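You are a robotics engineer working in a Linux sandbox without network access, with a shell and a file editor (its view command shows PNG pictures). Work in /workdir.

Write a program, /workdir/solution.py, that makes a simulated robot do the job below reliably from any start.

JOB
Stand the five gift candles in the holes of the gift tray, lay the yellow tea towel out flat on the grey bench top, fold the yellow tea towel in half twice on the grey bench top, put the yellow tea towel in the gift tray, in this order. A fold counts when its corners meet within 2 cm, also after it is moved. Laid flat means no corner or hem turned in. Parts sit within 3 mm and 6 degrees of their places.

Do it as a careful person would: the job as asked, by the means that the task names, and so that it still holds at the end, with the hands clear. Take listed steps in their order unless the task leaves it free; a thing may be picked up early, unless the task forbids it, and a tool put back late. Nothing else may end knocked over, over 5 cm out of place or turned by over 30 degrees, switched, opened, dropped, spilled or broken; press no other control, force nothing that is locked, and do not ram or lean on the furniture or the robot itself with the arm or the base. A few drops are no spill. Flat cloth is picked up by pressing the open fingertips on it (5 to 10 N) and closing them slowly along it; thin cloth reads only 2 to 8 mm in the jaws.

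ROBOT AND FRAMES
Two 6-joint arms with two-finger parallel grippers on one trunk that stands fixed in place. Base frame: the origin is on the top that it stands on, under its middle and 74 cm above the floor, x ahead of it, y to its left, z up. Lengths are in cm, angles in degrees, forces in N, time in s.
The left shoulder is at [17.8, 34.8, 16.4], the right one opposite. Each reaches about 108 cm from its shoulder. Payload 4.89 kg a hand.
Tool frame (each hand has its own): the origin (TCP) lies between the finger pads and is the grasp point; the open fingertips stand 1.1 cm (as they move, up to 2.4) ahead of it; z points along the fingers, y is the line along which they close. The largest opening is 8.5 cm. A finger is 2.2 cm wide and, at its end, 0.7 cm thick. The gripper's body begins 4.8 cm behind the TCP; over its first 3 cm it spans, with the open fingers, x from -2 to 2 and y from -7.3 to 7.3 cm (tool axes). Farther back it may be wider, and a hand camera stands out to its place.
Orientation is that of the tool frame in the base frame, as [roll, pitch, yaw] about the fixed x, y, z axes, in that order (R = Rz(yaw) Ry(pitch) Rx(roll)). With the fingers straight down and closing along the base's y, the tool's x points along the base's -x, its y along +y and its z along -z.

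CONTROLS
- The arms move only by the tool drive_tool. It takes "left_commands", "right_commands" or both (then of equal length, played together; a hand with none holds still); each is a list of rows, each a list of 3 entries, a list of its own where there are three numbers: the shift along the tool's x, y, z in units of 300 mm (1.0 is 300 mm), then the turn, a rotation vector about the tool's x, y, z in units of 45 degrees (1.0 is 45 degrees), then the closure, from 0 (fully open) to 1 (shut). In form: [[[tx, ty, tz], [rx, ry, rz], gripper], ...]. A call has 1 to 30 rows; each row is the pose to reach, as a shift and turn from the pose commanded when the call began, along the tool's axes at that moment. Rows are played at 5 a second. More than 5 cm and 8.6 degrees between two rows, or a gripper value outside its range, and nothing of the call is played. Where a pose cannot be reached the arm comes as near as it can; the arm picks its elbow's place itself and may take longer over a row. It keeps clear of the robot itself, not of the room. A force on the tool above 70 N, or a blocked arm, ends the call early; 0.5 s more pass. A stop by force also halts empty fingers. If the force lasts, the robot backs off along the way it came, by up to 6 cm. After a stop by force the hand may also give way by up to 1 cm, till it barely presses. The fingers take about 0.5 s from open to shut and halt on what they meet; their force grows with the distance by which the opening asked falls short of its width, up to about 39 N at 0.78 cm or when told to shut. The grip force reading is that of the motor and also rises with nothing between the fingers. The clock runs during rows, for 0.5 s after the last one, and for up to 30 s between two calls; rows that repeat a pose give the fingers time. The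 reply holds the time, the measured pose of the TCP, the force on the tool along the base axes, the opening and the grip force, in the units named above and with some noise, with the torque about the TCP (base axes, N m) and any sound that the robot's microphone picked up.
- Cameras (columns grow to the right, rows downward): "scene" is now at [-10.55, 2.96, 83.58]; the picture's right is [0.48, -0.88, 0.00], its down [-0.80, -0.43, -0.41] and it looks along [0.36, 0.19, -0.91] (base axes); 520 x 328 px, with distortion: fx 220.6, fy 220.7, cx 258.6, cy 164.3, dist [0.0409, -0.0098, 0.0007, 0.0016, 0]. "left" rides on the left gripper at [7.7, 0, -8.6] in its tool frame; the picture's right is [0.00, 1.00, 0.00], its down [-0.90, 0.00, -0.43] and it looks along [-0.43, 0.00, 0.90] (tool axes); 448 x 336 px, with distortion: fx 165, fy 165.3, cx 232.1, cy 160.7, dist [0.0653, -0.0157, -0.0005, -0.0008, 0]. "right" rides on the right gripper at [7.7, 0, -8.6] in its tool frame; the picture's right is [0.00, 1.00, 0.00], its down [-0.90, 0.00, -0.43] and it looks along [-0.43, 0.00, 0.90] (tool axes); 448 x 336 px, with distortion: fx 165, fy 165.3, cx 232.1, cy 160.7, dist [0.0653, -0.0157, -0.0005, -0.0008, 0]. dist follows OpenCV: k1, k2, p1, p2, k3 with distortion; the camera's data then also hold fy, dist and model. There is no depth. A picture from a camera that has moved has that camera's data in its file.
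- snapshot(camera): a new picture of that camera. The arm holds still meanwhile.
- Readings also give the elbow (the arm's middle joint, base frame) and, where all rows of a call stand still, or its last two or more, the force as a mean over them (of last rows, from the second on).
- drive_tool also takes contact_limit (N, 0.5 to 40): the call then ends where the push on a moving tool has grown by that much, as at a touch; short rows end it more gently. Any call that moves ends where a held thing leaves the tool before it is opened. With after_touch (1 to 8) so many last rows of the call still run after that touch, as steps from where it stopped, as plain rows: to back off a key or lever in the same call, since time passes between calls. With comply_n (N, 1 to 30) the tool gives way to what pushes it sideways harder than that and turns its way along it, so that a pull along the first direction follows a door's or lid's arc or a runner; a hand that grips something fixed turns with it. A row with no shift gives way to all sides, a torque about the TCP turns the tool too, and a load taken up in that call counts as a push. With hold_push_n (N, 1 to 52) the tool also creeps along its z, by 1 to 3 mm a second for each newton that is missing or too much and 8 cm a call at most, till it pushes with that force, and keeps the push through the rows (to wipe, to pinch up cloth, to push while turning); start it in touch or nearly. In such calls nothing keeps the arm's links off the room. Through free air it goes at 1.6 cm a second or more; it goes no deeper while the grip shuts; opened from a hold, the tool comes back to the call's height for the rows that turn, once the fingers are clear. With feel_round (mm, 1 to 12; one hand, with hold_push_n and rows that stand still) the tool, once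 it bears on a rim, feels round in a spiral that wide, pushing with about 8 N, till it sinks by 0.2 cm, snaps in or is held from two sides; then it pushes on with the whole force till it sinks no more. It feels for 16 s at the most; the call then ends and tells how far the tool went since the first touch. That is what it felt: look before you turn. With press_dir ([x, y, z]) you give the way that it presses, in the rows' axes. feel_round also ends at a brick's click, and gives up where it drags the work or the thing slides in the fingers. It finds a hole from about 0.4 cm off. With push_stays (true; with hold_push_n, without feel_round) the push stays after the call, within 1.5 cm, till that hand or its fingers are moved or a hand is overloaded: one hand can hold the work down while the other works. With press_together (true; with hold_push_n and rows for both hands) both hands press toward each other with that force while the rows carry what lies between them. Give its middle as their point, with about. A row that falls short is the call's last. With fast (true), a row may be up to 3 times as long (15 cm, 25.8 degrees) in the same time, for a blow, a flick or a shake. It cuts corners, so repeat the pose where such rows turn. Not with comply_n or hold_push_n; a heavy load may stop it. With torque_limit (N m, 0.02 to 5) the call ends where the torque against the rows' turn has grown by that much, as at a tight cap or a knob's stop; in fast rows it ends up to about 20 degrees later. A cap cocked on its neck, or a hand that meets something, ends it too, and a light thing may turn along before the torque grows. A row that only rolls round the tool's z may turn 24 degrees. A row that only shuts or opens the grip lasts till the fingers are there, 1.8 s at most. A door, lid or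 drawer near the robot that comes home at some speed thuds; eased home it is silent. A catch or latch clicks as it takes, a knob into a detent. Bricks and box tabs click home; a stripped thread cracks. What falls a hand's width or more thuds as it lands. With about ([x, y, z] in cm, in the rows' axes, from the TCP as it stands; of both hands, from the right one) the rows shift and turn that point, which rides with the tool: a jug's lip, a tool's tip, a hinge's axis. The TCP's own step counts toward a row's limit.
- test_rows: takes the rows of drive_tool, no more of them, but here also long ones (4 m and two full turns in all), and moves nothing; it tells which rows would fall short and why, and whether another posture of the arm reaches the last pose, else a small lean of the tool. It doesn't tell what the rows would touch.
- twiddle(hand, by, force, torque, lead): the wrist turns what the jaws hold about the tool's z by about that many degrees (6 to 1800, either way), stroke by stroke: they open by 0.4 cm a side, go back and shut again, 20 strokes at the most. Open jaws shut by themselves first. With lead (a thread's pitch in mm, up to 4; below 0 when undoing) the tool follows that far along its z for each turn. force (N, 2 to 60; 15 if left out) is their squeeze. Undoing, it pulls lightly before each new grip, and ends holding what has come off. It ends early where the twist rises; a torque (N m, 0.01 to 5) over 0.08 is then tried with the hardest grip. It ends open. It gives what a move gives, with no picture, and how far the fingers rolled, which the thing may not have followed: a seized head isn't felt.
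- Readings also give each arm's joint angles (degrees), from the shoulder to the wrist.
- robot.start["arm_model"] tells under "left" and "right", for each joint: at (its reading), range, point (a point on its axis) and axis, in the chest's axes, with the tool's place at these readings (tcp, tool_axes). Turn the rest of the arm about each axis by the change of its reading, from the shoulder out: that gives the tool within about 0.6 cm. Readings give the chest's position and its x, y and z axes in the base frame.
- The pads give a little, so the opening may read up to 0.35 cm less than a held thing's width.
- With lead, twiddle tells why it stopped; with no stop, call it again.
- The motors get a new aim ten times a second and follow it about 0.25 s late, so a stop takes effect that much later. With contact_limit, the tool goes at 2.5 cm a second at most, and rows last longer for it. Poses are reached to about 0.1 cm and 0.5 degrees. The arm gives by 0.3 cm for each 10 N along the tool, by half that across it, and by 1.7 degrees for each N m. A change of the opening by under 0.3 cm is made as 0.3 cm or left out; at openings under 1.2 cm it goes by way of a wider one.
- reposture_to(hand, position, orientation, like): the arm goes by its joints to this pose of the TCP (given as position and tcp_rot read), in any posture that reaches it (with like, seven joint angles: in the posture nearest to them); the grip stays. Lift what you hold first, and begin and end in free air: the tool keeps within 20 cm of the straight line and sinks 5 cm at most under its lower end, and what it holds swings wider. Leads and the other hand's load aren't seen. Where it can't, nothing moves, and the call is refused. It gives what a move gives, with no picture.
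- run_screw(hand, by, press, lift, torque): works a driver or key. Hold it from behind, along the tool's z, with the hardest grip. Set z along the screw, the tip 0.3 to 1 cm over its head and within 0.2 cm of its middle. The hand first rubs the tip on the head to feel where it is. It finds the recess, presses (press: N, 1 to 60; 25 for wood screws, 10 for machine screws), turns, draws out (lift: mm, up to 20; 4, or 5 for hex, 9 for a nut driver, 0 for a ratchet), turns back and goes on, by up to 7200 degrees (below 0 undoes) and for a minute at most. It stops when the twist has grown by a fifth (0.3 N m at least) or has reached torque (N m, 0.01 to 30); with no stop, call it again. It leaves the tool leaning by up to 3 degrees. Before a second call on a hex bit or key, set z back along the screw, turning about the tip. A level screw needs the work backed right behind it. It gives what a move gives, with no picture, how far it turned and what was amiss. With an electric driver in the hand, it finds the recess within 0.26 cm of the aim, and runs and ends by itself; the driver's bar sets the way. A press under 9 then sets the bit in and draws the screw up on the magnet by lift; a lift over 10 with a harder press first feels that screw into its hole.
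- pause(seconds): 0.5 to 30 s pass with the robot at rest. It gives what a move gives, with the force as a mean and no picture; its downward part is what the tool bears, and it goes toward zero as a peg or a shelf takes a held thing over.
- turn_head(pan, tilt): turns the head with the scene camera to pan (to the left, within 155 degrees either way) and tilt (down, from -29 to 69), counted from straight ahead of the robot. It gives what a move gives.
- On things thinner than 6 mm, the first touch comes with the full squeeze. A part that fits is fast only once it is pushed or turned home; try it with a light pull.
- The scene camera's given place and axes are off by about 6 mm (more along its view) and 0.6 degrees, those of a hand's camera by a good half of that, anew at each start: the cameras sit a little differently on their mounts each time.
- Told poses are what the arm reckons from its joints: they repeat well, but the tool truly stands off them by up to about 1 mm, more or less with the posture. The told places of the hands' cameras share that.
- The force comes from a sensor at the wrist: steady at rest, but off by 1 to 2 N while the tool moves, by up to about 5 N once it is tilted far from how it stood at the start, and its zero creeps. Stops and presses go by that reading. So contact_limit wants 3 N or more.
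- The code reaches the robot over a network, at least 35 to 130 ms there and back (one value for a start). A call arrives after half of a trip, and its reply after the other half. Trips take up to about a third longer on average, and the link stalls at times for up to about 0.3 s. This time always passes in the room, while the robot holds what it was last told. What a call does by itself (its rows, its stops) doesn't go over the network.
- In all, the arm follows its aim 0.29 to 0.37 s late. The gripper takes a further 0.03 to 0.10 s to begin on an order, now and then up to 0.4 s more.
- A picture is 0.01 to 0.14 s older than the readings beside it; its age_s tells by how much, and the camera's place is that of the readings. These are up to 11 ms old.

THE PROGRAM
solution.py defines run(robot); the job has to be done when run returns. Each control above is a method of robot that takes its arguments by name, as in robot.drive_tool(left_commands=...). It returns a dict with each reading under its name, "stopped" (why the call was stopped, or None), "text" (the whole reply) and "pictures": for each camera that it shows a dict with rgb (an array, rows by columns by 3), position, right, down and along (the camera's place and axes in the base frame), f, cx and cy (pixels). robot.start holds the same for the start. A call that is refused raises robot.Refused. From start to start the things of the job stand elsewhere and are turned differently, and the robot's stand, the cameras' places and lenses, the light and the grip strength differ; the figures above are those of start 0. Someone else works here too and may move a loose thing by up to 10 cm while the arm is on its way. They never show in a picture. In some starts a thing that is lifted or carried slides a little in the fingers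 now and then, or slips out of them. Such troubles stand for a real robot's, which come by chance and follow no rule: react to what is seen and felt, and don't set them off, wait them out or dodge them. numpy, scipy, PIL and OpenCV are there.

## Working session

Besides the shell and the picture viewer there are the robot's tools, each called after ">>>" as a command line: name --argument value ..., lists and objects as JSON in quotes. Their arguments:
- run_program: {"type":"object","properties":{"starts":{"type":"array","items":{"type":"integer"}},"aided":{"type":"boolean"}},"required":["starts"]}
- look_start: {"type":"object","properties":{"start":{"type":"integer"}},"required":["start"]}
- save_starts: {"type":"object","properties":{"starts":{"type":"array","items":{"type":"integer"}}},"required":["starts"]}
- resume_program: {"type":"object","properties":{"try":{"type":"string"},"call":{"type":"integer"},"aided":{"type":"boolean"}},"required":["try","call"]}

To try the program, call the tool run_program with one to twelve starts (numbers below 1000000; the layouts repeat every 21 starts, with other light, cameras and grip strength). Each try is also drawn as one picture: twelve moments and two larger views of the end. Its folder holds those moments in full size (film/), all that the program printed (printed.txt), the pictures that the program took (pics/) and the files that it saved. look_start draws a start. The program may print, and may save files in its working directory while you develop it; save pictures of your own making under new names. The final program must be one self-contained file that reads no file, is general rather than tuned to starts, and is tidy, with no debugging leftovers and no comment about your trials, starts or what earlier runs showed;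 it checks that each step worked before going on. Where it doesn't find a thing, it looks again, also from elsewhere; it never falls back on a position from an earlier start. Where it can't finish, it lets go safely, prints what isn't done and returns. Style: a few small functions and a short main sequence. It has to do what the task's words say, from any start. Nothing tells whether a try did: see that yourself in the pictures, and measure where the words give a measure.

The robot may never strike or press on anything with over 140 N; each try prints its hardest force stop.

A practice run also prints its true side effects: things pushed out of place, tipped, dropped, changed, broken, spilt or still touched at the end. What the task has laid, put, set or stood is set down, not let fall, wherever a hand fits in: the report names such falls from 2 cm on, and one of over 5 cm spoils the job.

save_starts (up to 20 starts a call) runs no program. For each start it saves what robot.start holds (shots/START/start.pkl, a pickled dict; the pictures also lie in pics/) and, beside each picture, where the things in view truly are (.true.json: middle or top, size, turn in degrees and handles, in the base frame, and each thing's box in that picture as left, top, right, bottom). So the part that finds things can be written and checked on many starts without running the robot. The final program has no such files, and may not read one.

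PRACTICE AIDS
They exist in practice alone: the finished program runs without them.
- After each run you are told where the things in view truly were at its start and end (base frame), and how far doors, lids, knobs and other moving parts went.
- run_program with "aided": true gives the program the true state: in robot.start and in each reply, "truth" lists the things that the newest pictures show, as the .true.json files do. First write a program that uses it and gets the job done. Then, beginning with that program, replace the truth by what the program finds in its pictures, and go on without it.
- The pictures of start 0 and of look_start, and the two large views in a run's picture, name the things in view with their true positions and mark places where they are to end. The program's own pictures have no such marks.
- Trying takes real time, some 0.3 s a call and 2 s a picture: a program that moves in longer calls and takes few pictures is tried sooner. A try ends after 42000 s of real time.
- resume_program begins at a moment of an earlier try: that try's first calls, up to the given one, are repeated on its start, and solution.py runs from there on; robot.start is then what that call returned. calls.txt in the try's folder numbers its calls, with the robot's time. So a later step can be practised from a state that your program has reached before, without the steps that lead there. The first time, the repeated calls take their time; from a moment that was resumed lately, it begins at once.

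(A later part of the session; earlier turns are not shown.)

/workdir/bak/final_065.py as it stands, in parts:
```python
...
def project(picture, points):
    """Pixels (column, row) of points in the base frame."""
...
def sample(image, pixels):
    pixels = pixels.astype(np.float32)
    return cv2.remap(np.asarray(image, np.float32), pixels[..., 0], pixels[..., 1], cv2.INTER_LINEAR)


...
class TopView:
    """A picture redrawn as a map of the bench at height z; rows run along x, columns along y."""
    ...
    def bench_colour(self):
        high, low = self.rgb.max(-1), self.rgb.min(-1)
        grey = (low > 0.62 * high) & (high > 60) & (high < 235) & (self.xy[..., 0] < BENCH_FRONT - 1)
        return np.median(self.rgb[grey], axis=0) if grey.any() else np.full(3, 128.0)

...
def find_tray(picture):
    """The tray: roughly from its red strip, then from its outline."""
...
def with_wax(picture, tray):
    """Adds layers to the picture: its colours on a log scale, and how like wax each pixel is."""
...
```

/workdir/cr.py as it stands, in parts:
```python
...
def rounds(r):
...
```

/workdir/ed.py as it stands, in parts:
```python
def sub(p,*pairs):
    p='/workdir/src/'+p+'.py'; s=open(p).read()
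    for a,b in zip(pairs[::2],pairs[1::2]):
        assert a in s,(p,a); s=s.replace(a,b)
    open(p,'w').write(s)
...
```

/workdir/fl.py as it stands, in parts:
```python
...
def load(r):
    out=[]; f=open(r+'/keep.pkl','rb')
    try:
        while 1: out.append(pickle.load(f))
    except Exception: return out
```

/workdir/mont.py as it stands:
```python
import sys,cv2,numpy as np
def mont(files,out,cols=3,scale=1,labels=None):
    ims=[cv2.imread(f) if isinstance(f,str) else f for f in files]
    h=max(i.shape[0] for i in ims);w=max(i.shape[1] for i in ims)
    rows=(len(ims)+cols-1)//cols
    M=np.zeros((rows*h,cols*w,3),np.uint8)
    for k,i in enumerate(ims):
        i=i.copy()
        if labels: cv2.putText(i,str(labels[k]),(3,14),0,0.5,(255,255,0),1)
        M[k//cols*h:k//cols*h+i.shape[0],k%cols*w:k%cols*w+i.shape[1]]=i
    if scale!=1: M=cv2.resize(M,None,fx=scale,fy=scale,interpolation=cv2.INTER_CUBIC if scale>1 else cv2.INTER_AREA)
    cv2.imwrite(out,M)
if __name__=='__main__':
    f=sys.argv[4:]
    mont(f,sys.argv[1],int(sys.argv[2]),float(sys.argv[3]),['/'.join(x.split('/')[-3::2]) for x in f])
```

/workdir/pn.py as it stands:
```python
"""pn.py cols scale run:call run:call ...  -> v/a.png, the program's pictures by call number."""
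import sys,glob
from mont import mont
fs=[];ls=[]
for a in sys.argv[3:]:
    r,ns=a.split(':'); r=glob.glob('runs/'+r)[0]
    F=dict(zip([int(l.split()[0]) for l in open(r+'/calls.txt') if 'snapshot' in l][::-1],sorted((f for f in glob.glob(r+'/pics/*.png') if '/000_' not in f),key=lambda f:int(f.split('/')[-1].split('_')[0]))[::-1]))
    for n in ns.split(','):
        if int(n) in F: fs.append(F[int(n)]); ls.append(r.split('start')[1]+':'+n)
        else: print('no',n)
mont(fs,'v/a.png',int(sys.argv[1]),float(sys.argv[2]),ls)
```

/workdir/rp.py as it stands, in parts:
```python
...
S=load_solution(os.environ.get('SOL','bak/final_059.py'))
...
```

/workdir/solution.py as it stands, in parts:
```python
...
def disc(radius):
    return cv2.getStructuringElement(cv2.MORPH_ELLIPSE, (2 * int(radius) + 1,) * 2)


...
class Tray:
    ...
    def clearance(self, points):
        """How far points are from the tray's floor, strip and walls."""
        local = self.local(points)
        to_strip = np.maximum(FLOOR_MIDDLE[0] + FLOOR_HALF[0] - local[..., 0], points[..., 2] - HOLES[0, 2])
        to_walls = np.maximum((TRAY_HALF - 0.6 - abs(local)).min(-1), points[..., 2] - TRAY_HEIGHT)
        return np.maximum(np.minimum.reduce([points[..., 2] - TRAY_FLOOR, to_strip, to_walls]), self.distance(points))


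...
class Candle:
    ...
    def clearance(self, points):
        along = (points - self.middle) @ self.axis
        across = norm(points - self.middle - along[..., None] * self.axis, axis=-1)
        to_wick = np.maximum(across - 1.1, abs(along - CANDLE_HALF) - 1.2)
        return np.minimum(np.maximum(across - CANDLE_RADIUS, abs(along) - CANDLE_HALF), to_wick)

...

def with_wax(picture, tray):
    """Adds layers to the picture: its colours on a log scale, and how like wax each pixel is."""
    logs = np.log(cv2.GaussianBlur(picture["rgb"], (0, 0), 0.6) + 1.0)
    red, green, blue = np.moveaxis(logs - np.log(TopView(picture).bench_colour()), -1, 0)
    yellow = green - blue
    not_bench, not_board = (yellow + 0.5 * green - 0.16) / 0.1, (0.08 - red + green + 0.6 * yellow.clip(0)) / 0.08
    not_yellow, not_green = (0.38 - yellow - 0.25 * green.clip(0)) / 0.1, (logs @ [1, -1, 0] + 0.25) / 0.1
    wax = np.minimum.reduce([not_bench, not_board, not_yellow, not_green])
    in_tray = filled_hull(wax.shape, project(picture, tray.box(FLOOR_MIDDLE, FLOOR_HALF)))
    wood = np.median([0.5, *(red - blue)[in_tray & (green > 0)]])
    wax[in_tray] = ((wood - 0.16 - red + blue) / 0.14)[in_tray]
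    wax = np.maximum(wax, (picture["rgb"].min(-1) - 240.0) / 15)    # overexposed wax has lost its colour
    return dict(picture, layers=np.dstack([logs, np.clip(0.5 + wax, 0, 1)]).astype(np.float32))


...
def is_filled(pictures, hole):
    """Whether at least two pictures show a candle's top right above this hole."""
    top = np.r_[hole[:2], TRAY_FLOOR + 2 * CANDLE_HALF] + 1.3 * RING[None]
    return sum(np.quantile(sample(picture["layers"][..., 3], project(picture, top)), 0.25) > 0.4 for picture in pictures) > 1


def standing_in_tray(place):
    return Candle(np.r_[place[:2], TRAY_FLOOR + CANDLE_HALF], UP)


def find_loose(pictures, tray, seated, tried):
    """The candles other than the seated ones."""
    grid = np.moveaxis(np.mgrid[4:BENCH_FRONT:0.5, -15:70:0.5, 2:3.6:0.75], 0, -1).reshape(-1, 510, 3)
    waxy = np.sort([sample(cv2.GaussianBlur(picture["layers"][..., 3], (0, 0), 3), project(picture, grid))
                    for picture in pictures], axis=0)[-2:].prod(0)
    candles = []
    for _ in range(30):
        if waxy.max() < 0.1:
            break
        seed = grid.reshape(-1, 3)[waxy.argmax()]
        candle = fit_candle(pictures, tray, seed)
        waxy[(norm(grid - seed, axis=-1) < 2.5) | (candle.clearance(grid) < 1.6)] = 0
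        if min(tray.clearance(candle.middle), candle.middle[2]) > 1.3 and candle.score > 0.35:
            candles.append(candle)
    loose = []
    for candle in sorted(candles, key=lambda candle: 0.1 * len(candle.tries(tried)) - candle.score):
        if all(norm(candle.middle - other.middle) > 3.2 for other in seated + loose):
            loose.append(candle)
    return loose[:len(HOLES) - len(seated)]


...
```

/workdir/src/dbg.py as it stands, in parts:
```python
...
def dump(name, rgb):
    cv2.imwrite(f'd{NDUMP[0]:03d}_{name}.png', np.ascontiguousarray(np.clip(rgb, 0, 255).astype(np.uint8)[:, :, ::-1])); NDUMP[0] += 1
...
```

View /workdir/v/b.png

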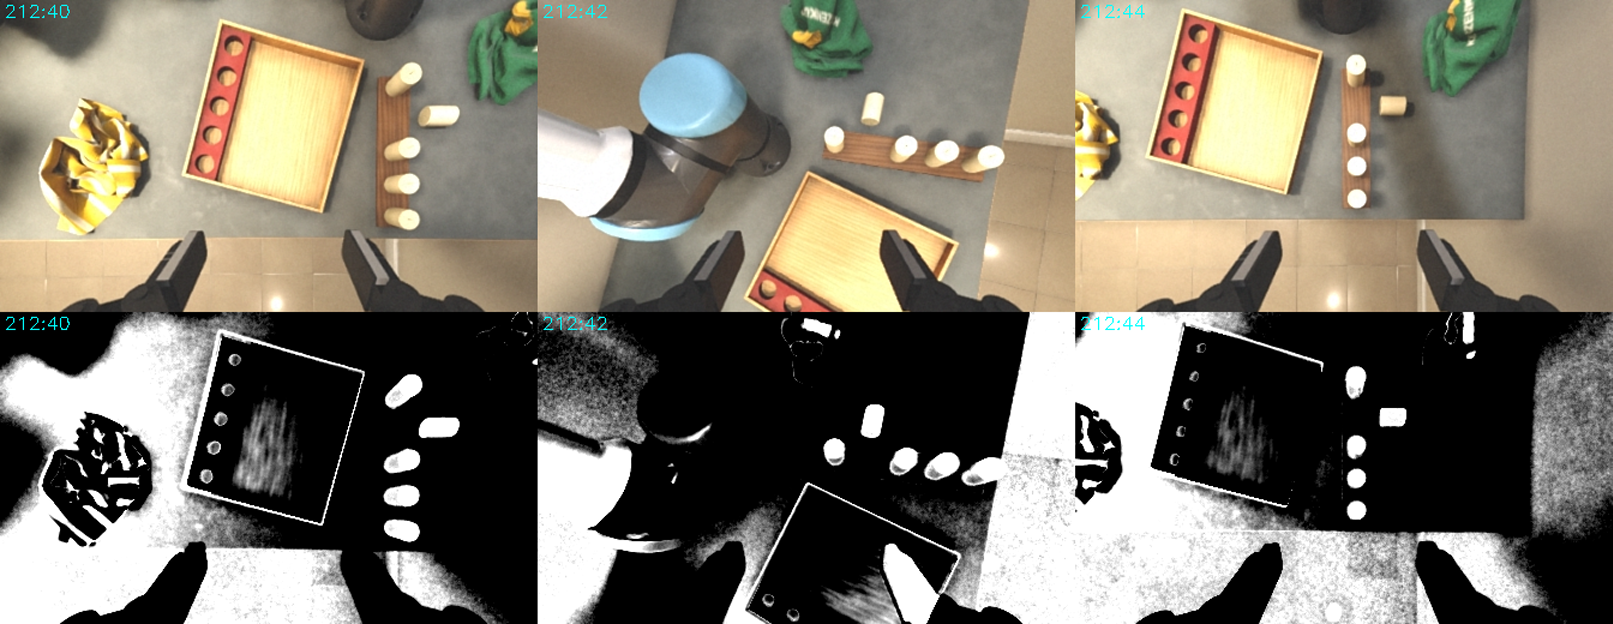

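View /workdir/v/a.png

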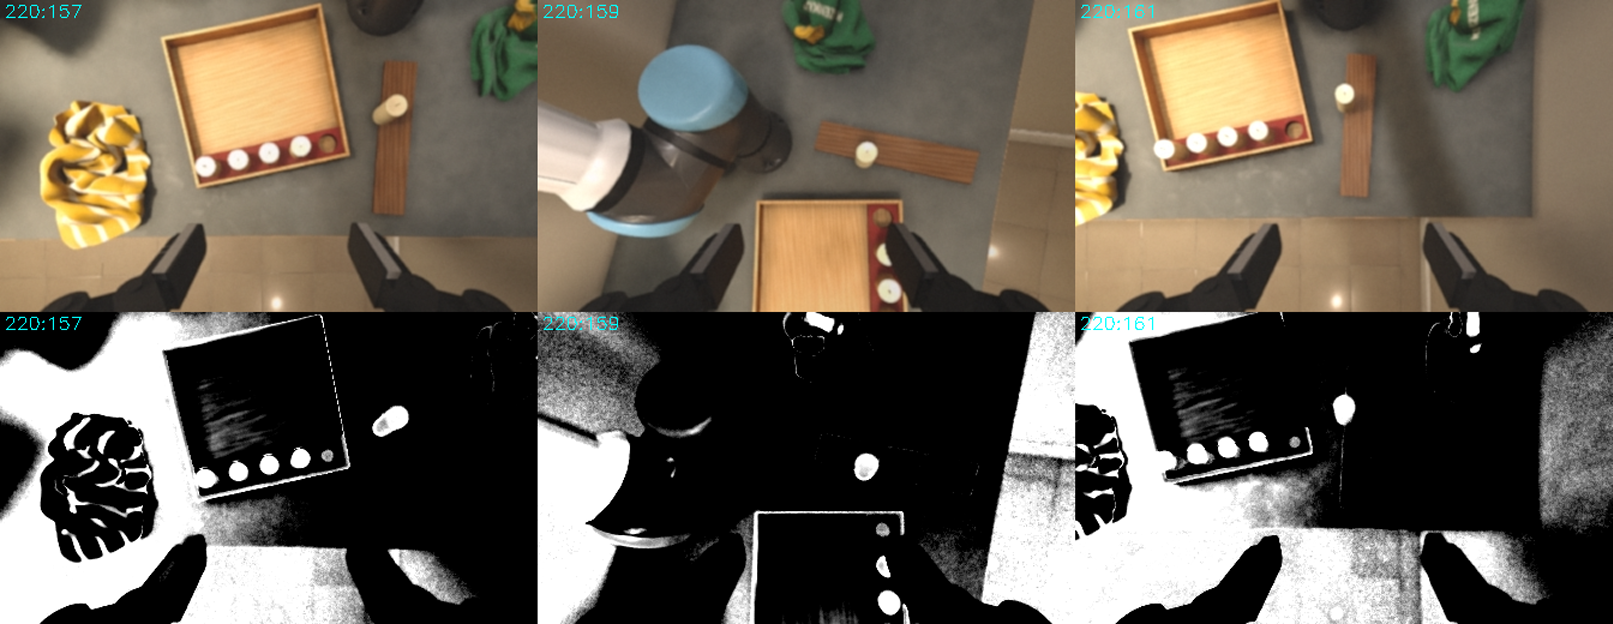

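```bash
cd /workdir; export SOL=bak/final_065.py; python3 cr.py 065_start217 14
```

```text
0 [31, 33, 35, 37, 39, 41, 43, 45] [0 0 0 0 0] [([43.8, 45.6, 4.1], 0, np.float32(0.9)), ([37.0, 44.7, 4.2], 0, np.float32(0.85)), ([51.7, 48.4, 4.0], 0, np.float32(0.85)), ([30.3, 43.6, 4.3], 0, np.float32(0.83)), ([19.4, 42.4, 3.3], 17, np.float32(0.78))]
    inspected near [59.1 48.3  0. ]
1 [56, 58, 60, 62, 64, 66, 68, 70] [0 1 0 0 0] [([37.0, 44.7, 4.1], 0, np.float32(0.88)), ([43.8, 45.6, 4.4], 0, np.float32(0.88)), ([30.3, 43.6, 4.2], 0, np.float32(0.85)), ([19.5, 42.4, 3.4], 16, np.float32(0.78))]
    inspected near [51.2 45.6  0. ]
2 [78, 80, 82, 84, 86, 88, 90, 92] [0 1 0 0 0] [([43.5, 45.6, 4.1], 0, np.float32(0.89)), ([37.0, 44.8, 4.0], 0, np.float32(0.87)), ([30.3, 43.5, 4.2], 0, np.float32(0.85)), ([19.5, 42.4, 3.4], 15, np.float32(0.78))]
    inspected near [44.4 44.7  0. ]
3 [102, 104, 106, 108, 110, 112, 114, 116] [1 1 0 0 0] [([43.5, 45.7, 4.2], 0, np.float32(0.9)), ([30.2, 43.7, 4.1], 0, np.float32(0.84)), ([19.4, 42.4, 3.3], 164, np.float32(0.78))]
    inspected near [37.7 43.6  0. ]
4 [127, 129, 131, 133, 135, 137, 139, 141] [1 1 1 0 0] [([43.5, 45.7, 4.2], 0, np.float32(0.9)), ([19.4, 42.4, 3.4], 15, np.float32(0.78))]
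    inspected near [51.  45.7  0. ]
5 [151, 153, 155, 157, 159, 161, 163, 165] [1 1 1 0 1] [([19.4, 42.4, 3.3], 17, np.float32(0.79))]
    inspected near [26.8 42.3  0. ]
6 [173, 175, 177, 179, 181, 183, 185] [1 1 1 0 1] [([16.5, 38.9, 2.4], 90, np.float32(0.87))]
    inspected near [24.4 38.9  0. ]
7 [187, 189, 191, 193, 195, 197, 199] [1 1 1 0 1] [([16.5, 39.0, 2.3], 90, np.float32(0.86))]
    inspected near [24.4 38.9  0. ]
8 [204, 206, 208, 210, 212, 214, 216] [1 1 1 0 1] [([16.5, 38.9, 2.3], 90, np.float32(0.87))]
    inspected near [24.4 38.9  0. ]
9 [221, 223, 225, 227, 229, 231, 233] [1 1 1 0 1] [([16.5, 39.0, 2.4], 90, np.float32(0.83))]
    inspected near [24.4 38.9  0. ]
10 [238, 240, 242, 244, 246, 248, 250] [1 1 1 0 1] [([16.5, 38.9, 2.4], 90, np.float32(0.87))]
    inspected near [24.4 38.9  0. ]
11 [255, 257, 259, 261, 263, 265, 267] [1 1 1 0 1] [([16.6, 38.9, 2.5], 90, np.float32(0.85))]
    inspected near [24.4 38.9  0. ]
12 [272, 274, 276, 278, 280, 282, 284] [1 1 1 0 1] [([16.5, 38.8, 2.3], 90, np.float32(0.86))]
    inspected near [24.4 38.9  0. ]
13 [289, 291, 293, 295, 297, 299, 301] [1 1 1 0 1] [([16.5, 38.9, 2.3], 90, np.float32(0.87))]
    inspected near [38. -5.  0.]
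```

View /workdir/runs/065_start217/film.png

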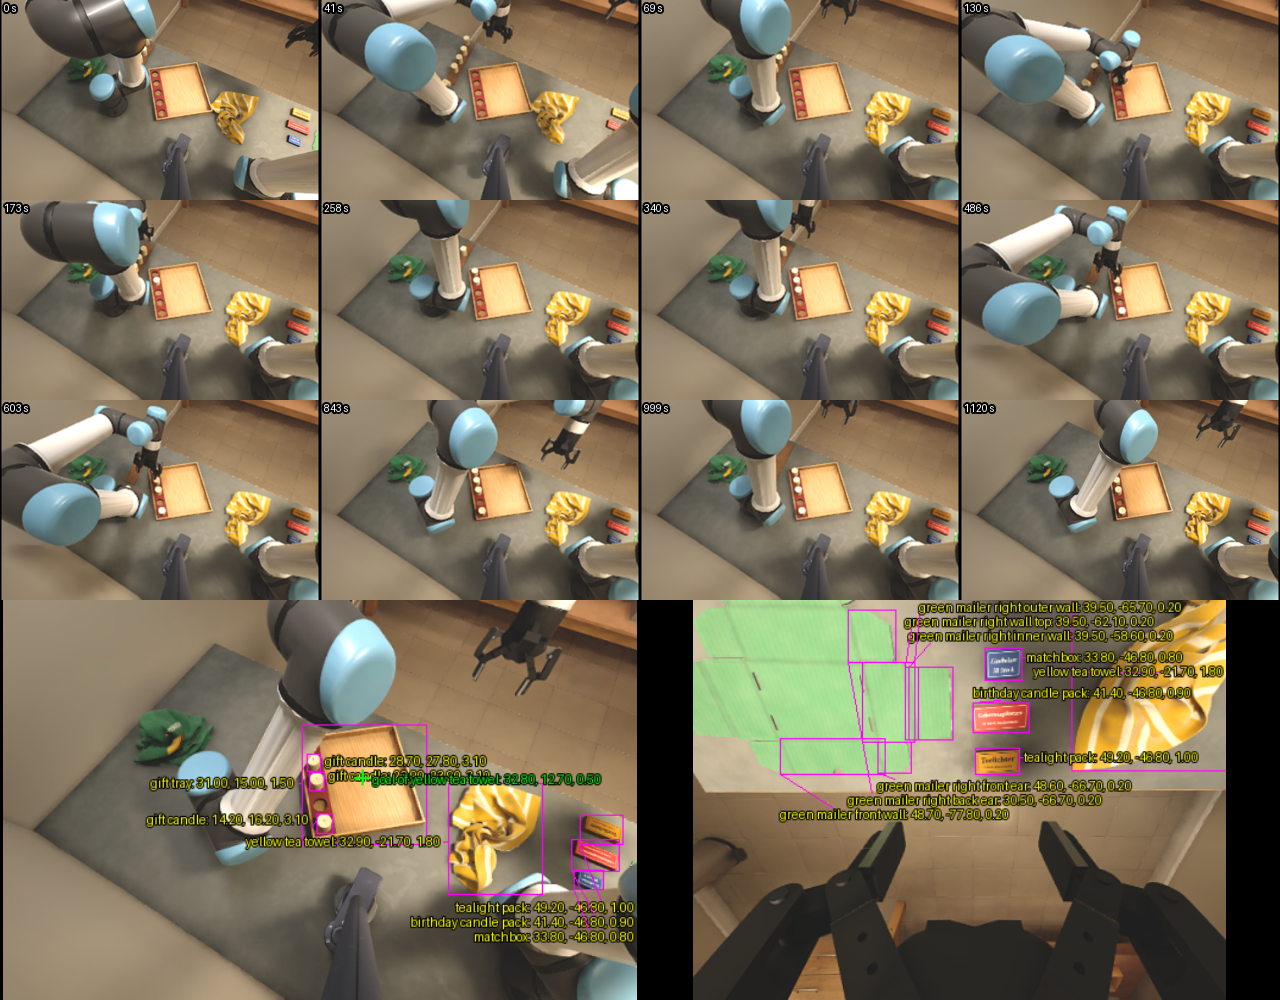

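```bash
cd /workdir; python3 pn.py 4 0.9 065_start217:159,161,163,165,177,181,183,185; sed -n 160,174p runs/065_start217/calls.txt; sed -n 66,78p runs/065_start217/calls.txt
```

```text
160 401.7 s drive_tool
161 401.8 s snapshot
162 404.1 s drive_tool
163 404.2 s snapshot
164 408.9 s drive_tool
165 409.0 s snapshot
166 412.9 s drive_tool
167 414.6 s drive_tool
168 416.7 s drive_tool
169 418.2 s drive_tool
170 419.4 s drive_tool
171 421.2 s drive_tool
172 424.8 s drive_tool
173 424.9 s snapshot
174 429.4 s drive_tool
66 164.4 s snapshot
67 166.7 s drive_tool
68 166.8 s snapshot
69 173.1 s drive_tool
70 173.2 s snapshot
71 177.1 s drive_tool
72 178.9 s drive_tool
73 180.3 s drive_tool
74 181.9 s drive_tool
75 183.1 s drive_tool
76 184.8 s drive_tool
77 188.2 s drive_tool
78 188.3 s snapshot
```

View /workdir/v/a.png

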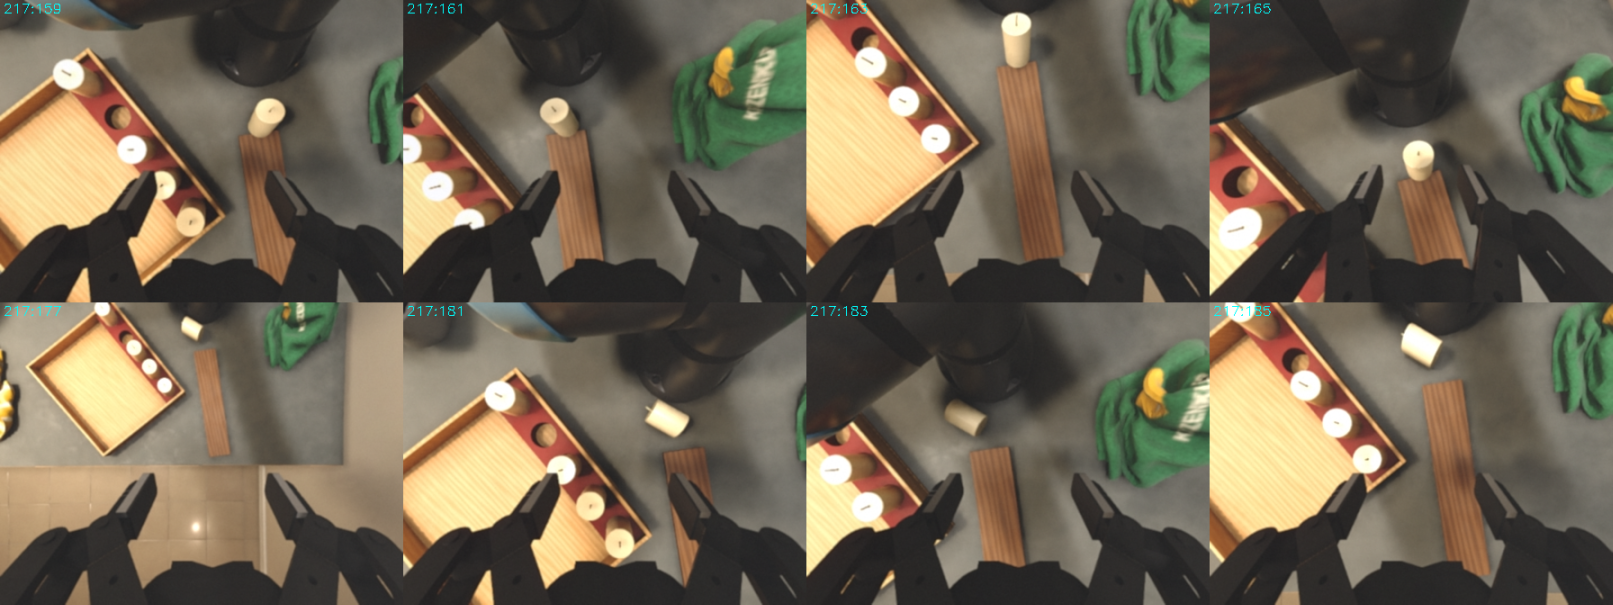

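```bash
cd /workdir; nproc; free -g | head -2; cat final.sh all.sh ed.py; cat > mkset.py <<'E'
import glob,pickle
from cr import *
out={}
for r in sorted(glob.glob('runs/059_*')+glob.glob('runs/065_*')):
    rs=rounds(r)
    if r[-3:] in('212','217','220'): rs=rs[:9]
    out[r[-3:]]=rs; print(r,len(rs),[len(x[1]) for x in rs])
pickle.dump(out,open('/tmp/rounds.pkl','wb'))
E
SOL=bak/final_065.py python3 mkset.py
```

```text
2
               total        used        free      shared  buff/cache   available
Mem:               3           0           3           0           0           3
#!/bin/bash
cd /workdir/src; cat a_core.py b_vision.py c_tray.py d_candle.py d_handle.py d_room.py e_towel.py f_main.py | grep -v '# dbg$' > ../solution.py
cd ..; python3 -m py_compile solution.py && python3 names.py; wc -l solution.py; grep -nE 'dbg|truth|log_|log\(|dump|open\(|pickle' solution.py | grep -v 'np.log('
./mk.sh a_core dbg b_vision c_tray d_candle d_handle d_room e_towel f_main
def sub(p,*pairs):
    p='/workdir/src/'+p+'.py'; s=open(p).read()
    for a,b in zip(pairs[::2],pairs[1::2]):
        assert a in s,(p,a); s=s.replace(a,b)
    open(p,'w').write(s)
def between(p,a,b,new):
    p='/workdir/src/'+p+'.py'; s=open(p).read(); i=s.index(a); j=s.index(b,i) if b else len(s); open(p,'w').write(s[:i]+new+s[j:])
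runs/059_start200 7 [5, 5, 5, 5, 5, 0, 0]
runs/059_start201 11 [5, 5, 5, 5, 5, 5, 5, 5, 5, 0, 0]
runs/059_start202 7 [5, 5, 5, 5, 5, 0, 0]
runs/059_start203 7 [5, 5, 5, 5, 5, 0, 0]
runs/059_start204 7 [5, 5, 5, 5, 5, 0, 0]
runs/059_start205 7 [5, 5, 5, 5, 5, 0, 0]
runs/059_start206 7 [5, 5, 5, 5, 5, 0, 0]
runs/059_start207 7 [5, 5, 5, 5, 5, 0, 0]
runs/059_start208 7 [5, 5, 5, 5, 5, 0, 0]
runs/059_start209 7 [5, 5, 5, 5, 5, 0, 0]
runs/059_start210 7 [5, 5, 5, 5, 5, 0, 0]
runs/059_start211 7 [5, 5, 5, 5, 5, 0, 0]
runs/065_start212 9 [1, 5, 5, 4, 1, 4, 1, 4, 1]
runs/065_start213 9 [5, 5, 5, 5, 5, 5, 5, 0, 0]
runs/065_start214 7 [5, 5, 5, 5, 5, 0, 0]
runs/065_start215 7 [5, 5, 5, 5, 5, 0, 0]
runs/065_start216 7 [5, 5, 5, 5, 5, 0, 0]
runs/065_start217 9 [5, 5, 5, 5, 5, 5, 4, 4, 4]
runs/065_start218 8 [5, 5, 5, 5, 5, 5, 0, 0]
runs/065_start219 10 [5, 5, 5, 5, 4, 5, 5, 5, 0, 0]
runs/065_start220 9 [5, 5, 5, 5, 5, 4, 4, 4, 4]
runs/065_start221 7 [5, 5, 5, 5, 5, 0, 0]
runs/065_start227 7 [5, 5, 5, 5, 5, 0, 0]
runs/065_start232 7 [5, 5, 5, 5, 5, 0, 0]
```

```bash
cd /workdir; export SOL=bak/final_065.py; cat > /tmp/b.py <<'E'
import sys; sys.path.insert(0,'/workdir')
import pickle,numpy as np,cv2
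from rp import S
from mont import mont
R=pickle.load(open('/tmp/rounds.pkl','rb'))
ims=[];ls=[]
for k,rs in R.items():
    p=rs[0][0][0]; tray=S.find_tray(p); w=S.with_wax(p,tray)
    ims.append(cv2.cvtColor((w['layers'][:230,:,3]*255).astype(np.uint8),cv2.COLOR_GRAY2BGR)); ls.append(k)
    logs=w['layers'][...,:3]-np.log(S.TopView(p).bench_colour()); b=1.5*logs[...,1]-logs[...,2]
    pts=np.array([[[x,y,0] for x in (12,30,52)] for y in (-20,-5,10,35,55)],float)
    print(k,np.round(S.sample(cv2.medianBlur(b.astype(np.float32),5),S.project(p,pts)),2).ravel())
mont(ims,'/workdir/v/a.png',6,0.6,ls)
E
python3 /tmp/b.py | head -8
```

```text
200 [-0.29  0.35  1.3   0.09  0.13  0.12  0.07  0.5   0.24 -0.12 -0.15 -0.05
  0.01  0.02 -0.08]
201 [-0.23  0.58  0.77  0.16  0.19  0.18  0.14  0.59  0.05 -0.1  -0.24 -0.03
 -0.   -0.   -0.1 ]
202 [-0.25  0.82  0.32  0.17  0.21  0.19  0.13  0.39  0.42 -0.07 -0.11  0.
 -0.01 -0.   -0.11]
203 [-0.25  1.35  0.2   0.15  0.18  0.15  0.12  0.59  0.03 -0.12  0.31 -0.09
 -0.01 -0.01 -0.12]
```

View /workdir/v/a.png

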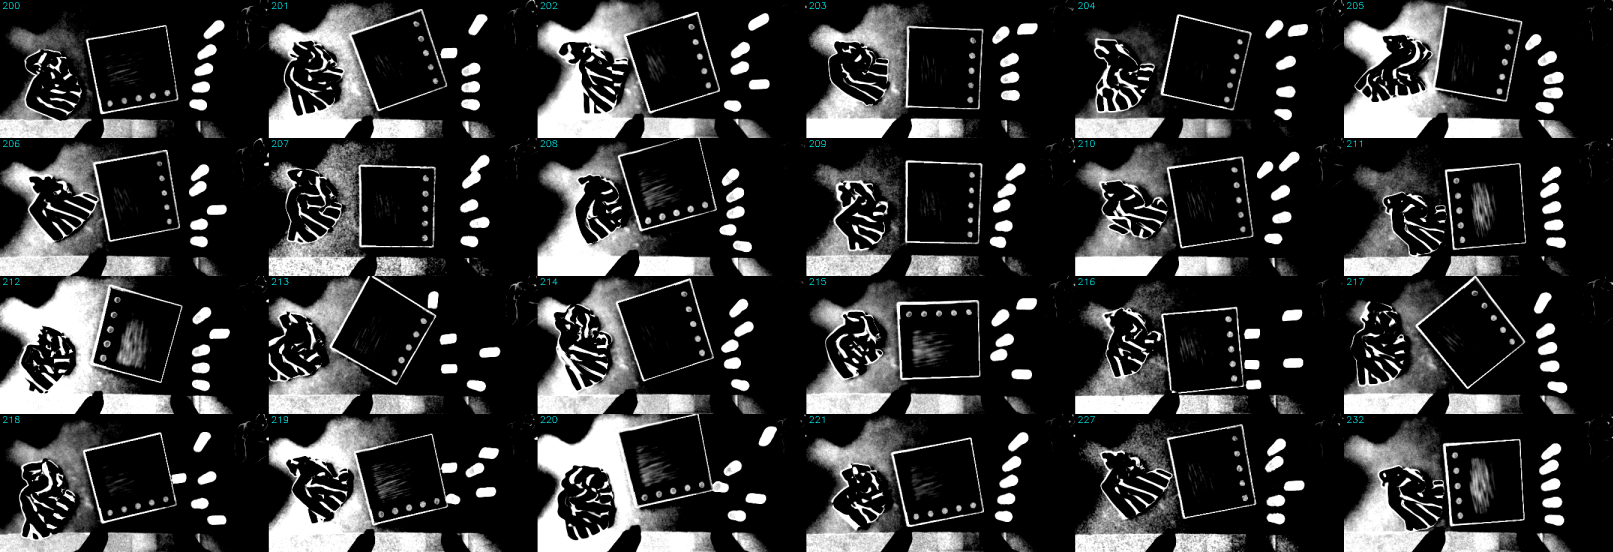

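```bash
cd /workdir; PYTHONPATH=/workdir python3 - <<'E'
from ed import *
sub('d_candle','''def with_wax(picture, tray):''','''def blurred(image, sigma):
    return cv2.GaussianBlur(np.asarray(image, np.float32), (0, 0), sigma)


def with_wax(picture, tray):''',
'''    not_bench, not_board = (yellow + 0.5 * green - 0.16) / 0.1, (0.08 - red + green + 0.6 * yellow.clip(0)) / 0.08
''','''    cream = yellow + 0.5 * green
    grey = (cream < 0.35) & (abs(red - green) < 0.15) & (green > -0.5)
    lamplight = (blurred(cream * grey, 15) / (blurred(grey, 15) + 0.01)).clip(0)
    not_bench, not_board = (cream - lamplight - 0.16) / 0.1, (0.08 - red + green + 0.6 * yellow.clip(0)) / 0.08
''',
'''    waxy = np.sort([sample(cv2.GaussianBlur(picture["layers"][..., 3], (0, 0), 3), project(picture, grid))
                    for picture in pictures], axis=0)[-2:].prod(0)
''','''    blobs = [(blurred(picture["layers"][..., 3], 3) - blurred(picture["layers"][..., 3], 12)).clip(0) for picture in pictures]
    waxy = np.sort([sample(blob, project(picture, grid)) for blob, picture in zip(blobs, pictures)], axis=0)[-2:].prod(0)
''','waxy.max() < 0.1','waxy.max() < 0.05')
E
./final.sh; SOL=solution.py python3 /tmp/b.py >/dev/null
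cat > reg.py <<'E'
"""reg.py part: survey regression on /tmp/rounds.pkl"""
import sys,pickle,numpy as np
from rp import S
R=pickle.load(open('/tmp/rounds.pkl','rb'))
fit=S.fit_candle; LOG=[]
def spy(*a): c=fit(*a); LOG.append(c); return c
S.fit_candle=spy
keys=sys.argv[1].split(',') if len(sys.argv)>1 and sys.argv[1] not in '01' else list(R)[int(sys.argv[1])::2]
for k in keys:
    line=[]
    for sv,rest in R[k]:
        tray=S.find_tray(sv[0]); ws=[S.with_wax(p,tray) for p in sv]
        filled=np.array([S.is_filled(ws,h) for h in tray.holes])
        if filled.all(): line.append('F'); continue
        LOG.clear(); seated=[S.standing_in_tray(h) for h in tray.holes[filled]]
        loose=S.find_loose(ws,tray,seated,[])
        good=[c for c in loose if c.score>0.55]
        rank=max([min(i for i,o in enumerate(LOG) if np.linalg.norm(o.middle-c.middle)<2) for c in good],default=-1)
        false=max([o.score for o in LOG if all(np.linalg.norm(o.middle-c.middle)>4 for c in good+seated) and min(tray.clearance(o.middle),o.middle[2])>1.3],default=0)
        line.append(f"{'' if len(good)==5-filled.sum() else '!!'}{len(good)}/{5-filled.sum()} r{rank}/{len(LOG)} {min([c.score for c in good],default=0):.2f}>{false:.2f}")
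    print(k,' | '.join(line),flush=True)
E
export OMP_NUM_THREADS=1; (SOL=solution.py python3 reg.py 0 > /tmp/r0.txt &  SOL=solution.py python3 reg.py 1 > /tmp/r1.txt; wait); sort /tmp/r0.txt /tmp/r1.txt
```

```text
undefined set()
unused set()
1331 solution.py
200 5/5 r4/29 0.79>0.32 | !!4/5 r3/24 0.76>0.48 | !!3/4 r2/22 0.74>0.31 | 2/2 r1/24 0.79>0.44 | 1/1 r0/25 0.73>0.45 | !!1/2 r3/16 0.58>0.38 | !!0/4 r-1/30 0.00>0.52
201 5/5 r4/25 0.77>0.34 | 4/4 r4/23 0.77>0.26 | 3/3 r4/21 0.77>0.27 | 2/2 r3/17 0.76>0.44 | 2/2 r3/19 0.77>0.46 | 1/1 r2/16 0.79>0.25 | 1/1 r1/16 0.76>0.40 | 1/1 r2/16 0.76>0.26 | 1/1 r0/15 0.75>0.27 | F | F
202 5/5 r4/24 0.82>0.26 | 4/4 r4/22 0.80>0.38 | 3/3 r4/22 0.84>0.31 | 2/2 r3/21 0.89>0.27 | 1/1 r2/19 0.90>0.32 | F | F
203 5/5 r4/22 0.83>0.43 | 4/4 r4/18 0.73>0.35 | 3/3 r4/19 0.73>0.48 | 2/2 r4/16 0.80>0.41 | 1/1 r2/16 0.77>0.45 | F | F
204 5/5 r4/25 0.70>0.40 | 4/4 r4/25 0.73>0.34 | 3/3 r2/24 0.76>0.31 | 2/2 r2/22 0.77>0.34 | 1/1 r0/24 0.79>0.38 | F | F
205 5/5 r4/25 0.79>0.40 | 4/4 r4/22 0.84>0.50 | 3/3 r4/22 0.78>0.46 | 2/2 r2/21 0.80>0.48 | 1/1 r3/19 0.85>0.25 | F | F
206 5/5 r4/27 0.80>0.41 | 4/4 r4/28 0.75>0.30 | 3/3 r4/25 0.75>0.38 | 2/2 r3/22 0.88>0.30 | 1/1 r3/19 0.89>0.39 | F | F
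207 5/5 r4/24 0.75>0.38 | 4/4 r4/21 0.67>0.34 | 3/3 r4/16 0.68>0.42 | 2/2 r4/21 0.71>0.31 | 1/1 r0/17 0.78>0.42 | F | F
208 5/5 r4/17 0.72>0.42 | 4/4 r4/21 0.72>0.40 | 3/3 r3/19 0.77>0.35 | 2/2 r1/15 0.77>0.42 | 1/1 r1/14 0.84>0.30 | F | F
209 5/5 r4/28 0.74>0.28 | 4/4 r3/23 0.75>0.38 | 3/3 r4/27 0.76>0.31 | 2/2 r4/25 0.77>0.33 | 1/1 r2/22 0.83>0.40 | F | F
210 5/5 r4/29 0.79>0.32 | 4/4 r3/24 0.80>0.43 | 3/3 r2/26 0.78>0.30 | 2/2 r2/22 0.77>0.47 | 1/1 r2/21 0.78>0.35 | F | F
211 5/5 r4/25 0.76>0.42 | !!4/5 r3/28 0.72>0.45 | !!3/5 r2/21 0.76>0.44 | !!2/5 r1/22 0.71>0.48 | !!1/5 r0/17 0.83>0.47 | !!0/5 r-1/13 0.00>0.44 | !!1/5 r6/26 0.56>0.48
212 5/5 r4/25 0.77>0.29 | 5/5 r4/22 0.73>0.28 | 4/4 r4/18 0.69>0.42 | 3/3 r3/21 0.75>0.40 | 3/3 r4/20 0.71>0.42 | 3/3 r4/21 0.81>0.42 | 3/3 r4/19 0.71>0.28 | 3/3 r4/17 0.65>0.42 | 3/3 r4/22 0.81>0.42
213 5/5 r4/17 0.70>0.35 | 4/4 r4/16 0.77>0.44 | 3/3 r4/13 0.75>0.44 | 4/4 r4/16 0.67>0.39 | 2/2 r2/11 0.74>0.25 | 2/2 r4/9 0.60>0.31 | !!2/3 r1/9 0.59>0.55 | 1/1 r4/11 0.59>0.37 | 1/1 r6/30 0.62>0.60
214 5/5 r4/25 0.77>0.31 | !!4/5 r3/18 0.75>0.38 | 3/3 r2/19 0.77>0.31 | 3/3 r4/22 0.72>0.34 | 1/1 r0/13 0.77>0.29 | F | 2/2 r3/30 0.65>0.62
215 5/5 r4/26 0.79>0.44 | !!4/5 r3/27 0.85>0.52 | 3/3 r2/21 0.86>0.41 | !!2/4 r2/21 0.87>0.45 | 1/1 r1/19 0.88>0.24 | !!0/1 r-1/18 0.00>0.34 | F
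216 5/5 r4/17 0.86>0.31 | 4/4 r3/19 0.85>0.28 | 4/4 r3/15 0.60>0.32 | 4/4 r7/15 0.55>0.30 | 2/2 r4/16 0.63>0.32 | !!1/2 r5/16 0.57>0.32 | 3/3 r11/30 0.59>0.56
217 5/5 r4/21 0.78>0.25 | 4/4 r4/22 0.78>0.33 | 4/4 r4/21 0.78>0.43 | 3/3 r4/20 0.78>0.39 | 2/2 r4/16 0.78>0.26 | 1/1 r3/15 0.79>0.35 | 1/1 r0/10 0.87>0.29 | 1/1 r2/13 0.86>0.38 | 1/1 r1/13 0.84>0.24
218 5/5 r4/27 0.77>0.47 | 4/4 r3/26 0.78>0.39 | 3/3 r2/23 0.78>0.47 | 2/2 r1/19 0.80>0.43 | 2/2 r1/19 0.58>0.32 | 1/1 r0/19 0.58>0.32 | F | F
219 5/5 r4/22 0.84>0.47 | 4/4 r4/22 0.84>0.47 | 4/4 r4/23 0.83>0.50 | 3/3 r4/22 0.80>0.48 | 2/2 r2/18 0.88>0.45 | 2/2 r4/18 0.90>0.40 | 2/2 r2/21 0.69>0.45 | 1/1 r1/19 0.90>0.48 | F | F
220 5/5 r4/20 0.82>0.35 | 4/4 r4/22 0.87>0.41 | 3/3 r3/20 0.88>0.37 | 3/3 r2/18 0.71>0.42 | 2/2 r2/18 0.72>0.41 | 1/1 r1/14 0.86>0.34 | !!1/2 r1/16 0.88>0.42 | !!1/2 r1/15 0.87>0.42 | 1/1 r1/14 0.84>0.34
221 5/5 r4/23 0.80>0.34 | 4/4 r3/23 0.84>0.35 | !!4/5 r5/20 0.57>0.43 | !!2/4 r1/20 0.80>0.40 | !!1/4 r0/15 0.83>0.53 | !!0/4 r-1/14 0.00>0.50 | F
227 5/5 r4/26 0.77>0.33 | 4/4 r4/26 0.78>0.30 | 3/3 r4/22 0.73>0.41 | 2/2 r2/20 0.77>0.31 | 1/1 r2/18 0.87>0.42 | F | F
232 5/5 r4/29 0.75>0.50 | 5/5 r15/26 0.58>0.45 | !!3/5 r2/23 0.73>0.49 | !!2/5 r1/21 0.80>0.47 | !!1/5 r0/20 0.84>0.51 | !!0/5 r-1/20 0.00>0.49 | !!1/5 r5/29 0.55>0.53
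```

View /workdir/v/a.png

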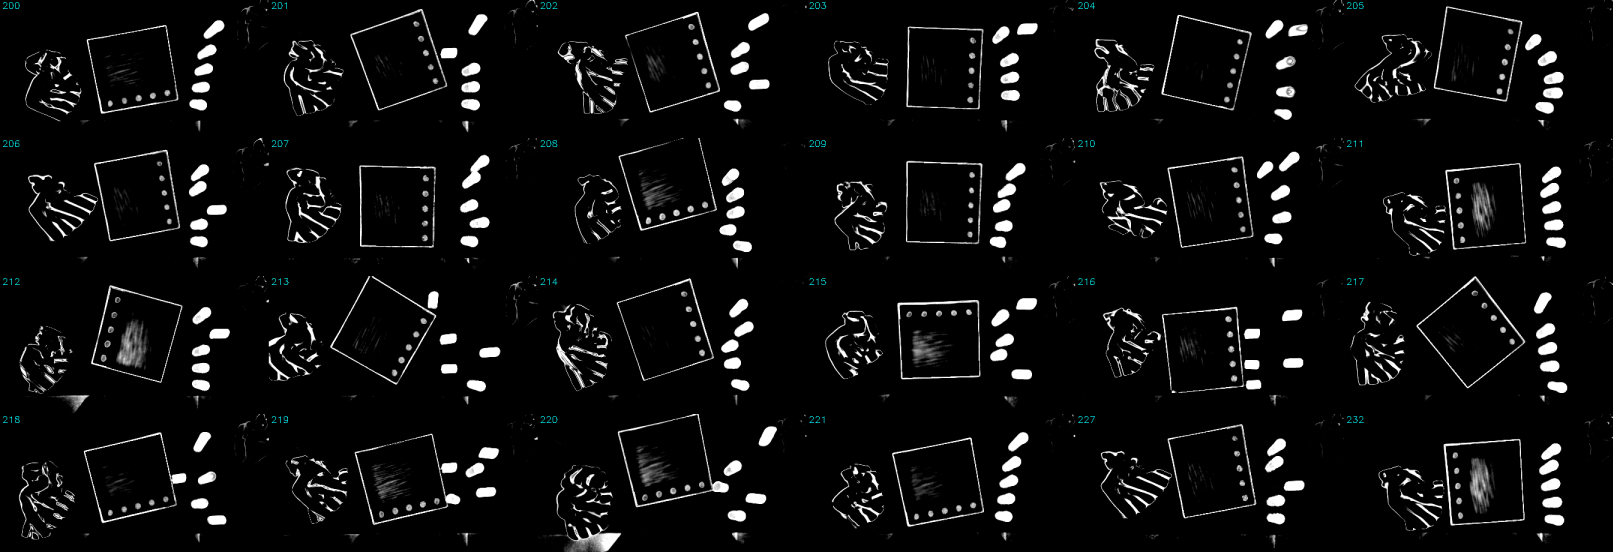

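```bash
cd /workdir; PYTHONPATH=/workdir python3 - <<'E'
from ed import *
sub('d_candle','''def blurred(image, sigma):
    return cv2.GaussianBlur(np.asarray(image, np.float32), (0, 0), sigma)


''','',
'''    grey = (cream < 0.35) & (abs(red - green) < 0.15) & (green > -0.5)
    lamplight = (blurred(cream * grey, 15) / (blurred(grey, 15) + 0.01)).clip(0)
''','''    lamplight = cv2.morphologyEx(np.where(cream < 0.45, cv2.blur(cream, (3, 3)), 0), cv2.MORPH_OPEN, disc(15)).clip(0)
''',
'''    blobs = [(blurred(picture["layers"][..., 3], 3) - blurred(picture["layers"][..., 3], 12)).clip(0) for picture in pictures]
''','''    blobs = [np.subtract(*(cv2.GaussianBlur(picture["layers"][..., 3], (0, 0), size) for size in (3, 12))).clip(0)
             for picture in pictures]
''')
E
./final.sh; SOL=solution.py python3 /tmp/b.py >/dev/null
export OMP_NUM_THREADS=1; (SOL=solution.py python3 reg.py 0 > /tmp/r0.txt &  SOL=solution.py python3 reg.py 1 > /tmp/r1.txt; wait); sort /tmp/r0.txt /tmp/r1.txt
```

```text
undefined set()
unused set()
1327 solution.py
200 5/5 r4/30 0.80>0.49 | 4/4 r4/27 0.79>0.39 | 3/3 r4/24 0.75>0.39 | 2/2 r2/27 0.75>0.38 | 1/1 r1/24 0.83>0.46 | F | !!0/1 r-1/30 0.00>0.52
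201 5/5 r4/29 0.77>0.49 | 4/4 r4/25 0.77>0.32 | 3/3 r4/22 0.77>0.33 | 2/2 r3/22 0.79>0.27 | 2/2 r3/22 0.77>0.36 | 1/1 r2/19 0.78>0.40 | 1/1 r2/21 0.76>0.49 | 1/1 r3/22 0.76>0.41 | 1/1 r0/18 0.74>0.32 | F | F
202 5/5 r4/30 0.85>0.39 | 4/4 r4/29 0.86>0.31 | 3/3 r4/27 0.86>0.39 | 2/2 r4/26 0.89>0.45 | 1/1 r3/23 0.90>0.43 | F | F
203 5/5 r4/24 0.69>0.51 | 4/4 r4/22 0.83>0.48 | 3/3 r4/23 0.78>0.32 | 2/2 r4/17 0.87>0.34 | 1/1 r2/20 0.89>0.43 | F | F
204 5/5 r4/30 0.74>0.42 | 4/4 r4/29 0.78>0.33 | 3/3 r4/29 0.78>0.38 | 2/2 r2/26 0.80>0.34 | 1/1 r2/26 0.83>0.32 | F | F
205 5/5 r4/30 0.74>0.47 | 4/4 r4/30 0.80>0.37 | 3/3 r4/30 0.83>0.37 | 2/2 r4/30 0.80>0.33 | 1/1 r4/25 0.87>0.45 | F | F
206 5/5 r4/30 0.79>0.42 | 4/4 r4/29 0.82>0.37 | 3/3 r4/30 0.79>0.33 | 2/2 r3/28 0.85>0.37 | 1/1 r3/24 0.89>0.31 | F | F
207 5/5 r4/30 0.76>0.33 | 4/4 r4/24 0.70>0.34 | 3/3 r4/25 0.68>0.35 | 2/2 r4/23 0.73>0.26 | 1/1 r0/21 0.75>0.34 | F | F
208 5/5 r4/28 0.69>0.45 | 4/4 r4/25 0.72>0.53 | 3/3 r3/25 0.78>0.39 | 2/2 r2/20 0.80>0.40 | 1/1 r1/22 0.82>0.49 | F | F
209 5/5 r4/30 0.77>0.36 | 4/4 r4/30 0.74>0.32 | 3/3 r4/30 0.79>0.38 | 2/2 r4/30 0.74>0.35 | 1/1 r4/29 0.79>0.35 | F | F
210 5/5 r4/30 0.78>0.38 | 4/4 r4/30 0.79>0.37 | 3/3 r4/28 0.78>0.36 | 2/2 r4/26 0.78>0.31 | 1/1 r3/26 0.80>0.34 | F | F
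211 5/5 r4/29 0.69>0.36 | 4/4 r4/27 0.75>0.36 | 3/3 r4/23 0.74>0.34 | 2/2 r3/17 0.69>0.30 | 1/1 r0/18 0.81>0.31 | F | F
212 5/5 r4/30 0.76>0.61 | 5/5 r4/30 0.70>0.38 | 4/4 r4/25 0.70>0.33 | 3/3 r7/27 0.79>0.44 | 3/3 r2/28 0.74>0.48 | 3/3 r2/23 0.77>0.47 | 3/3 r2/21 0.78>0.35 | 3/3 r2/23 0.75>0.47 | 3/3 r3/26 0.77>0.50
213 5/5 r4/21 0.81>0.47 | 4/4 r4/19 0.80>0.37 | 3/3 r4/17 0.81>0.33 | 3/3 r4/16 0.75>0.47 | 2/2 r4/16 0.75>0.27 | 1/1 r3/13 0.78>0.47 | 1/1 r2/15 0.75>0.33 | F | F
214 5/5 r4/30 0.77>0.50 | 4/4 r4/26 0.79>0.38 | 3/3 r4/26 0.84>0.37 | 2/2 r2/24 0.83>0.48 | 1/1 r2/17 0.83>0.29 | F | F
215 5/5 r4/29 0.82>0.47 | 4/4 r4/27 0.84>0.34 | 3/3 r2/25 0.86>0.35 | 2/2 r2/27 0.87>0.38 | 1/1 r1/28 0.85>0.68 | !!0/1 r-1/22 0.00>0.44 | F
216 5/5 r4/26 0.87>0.27 | 4/4 r4/21 0.87>0.45 | 3/3 r4/21 0.84>0.33 | 2/2 r3/20 0.85>0.44 | 1/1 r1/19 0.87>0.30 | F | F
217 5/5 r4/26 0.78>0.27 | 4/4 r4/24 0.78>0.52 | 4/4 r4/24 0.78>0.41 | 3/3 r4/24 0.78>0.39 | 2/2 r4/20 0.78>0.25 | 1/1 r2/21 0.79>0.38 | 1/1 r1/16 0.87>0.37 | 1/1 r1/15 0.87>0.35 | 1/1 r1/14 0.86>0.37
218 5/5 r4/28 0.77>0.35 | 4/4 r4/28 0.78>0.46 | 3/3 r4/28 0.78>0.45 | 2/2 r1/21 0.83>0.33 | 2/2 r1/24 0.57>0.32 | 1/1 r0/23 0.60>0.32 | F | F
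219 5/5 r4/28 0.85>0.36 | 4/4 r4/26 0.73>0.43 | 4/4 r4/27 0.79>0.44 | 3/3 r4/23 0.89>0.44 | 2/2 r4/22 0.90>0.30 | 2/2 r4/25 0.90>0.43 | 2/2 r2/22 0.69>0.47 | 1/1 r1/20 0.92>0.44 | F | F
220 5/5 r4/30 0.86>0.52 | 4/4 r4/28 0.86>0.54 | 3/3 r4/28 0.88>0.50 | 3/3 r4/29 0.71>0.53 | 2/2 r2/24 0.72>0.51 | 1/1 r2/23 0.87>0.36 | 1/1 r1/24 0.80>0.55 | 1/1 r2/28 0.88>0.49 | 1/1 r1/24 0.88>0.51
221 5/5 r4/28 0.76>0.36 | 4/4 r4/30 0.81>0.37 | 3/3 r4/27 0.81>0.40 | 2/2 r2/27 0.77>0.41 | 1/1 r0/24 0.78>0.37 | !!0/1 r-1/24 0.00>0.48 | F
227 5/5 r4/30 0.80>0.54 | 4/4 r4/28 0.76>0.53 | 3/3 r4/25 0.79>0.52 | 2/2 r3/22 0.79>0.49 | 1/1 r3/20 0.89>0.51 | F | F
232 5/5 r4/30 0.71>0.61 | 4/4 r4/30 0.74>0.40 | 3/3 r4/29 0.77>0.44 | 2/2 r3/27 0.75>0.34 | 1/1 r0/24 0.78>0.34 | F | 1/1 r23/30 0.66>0.56
```

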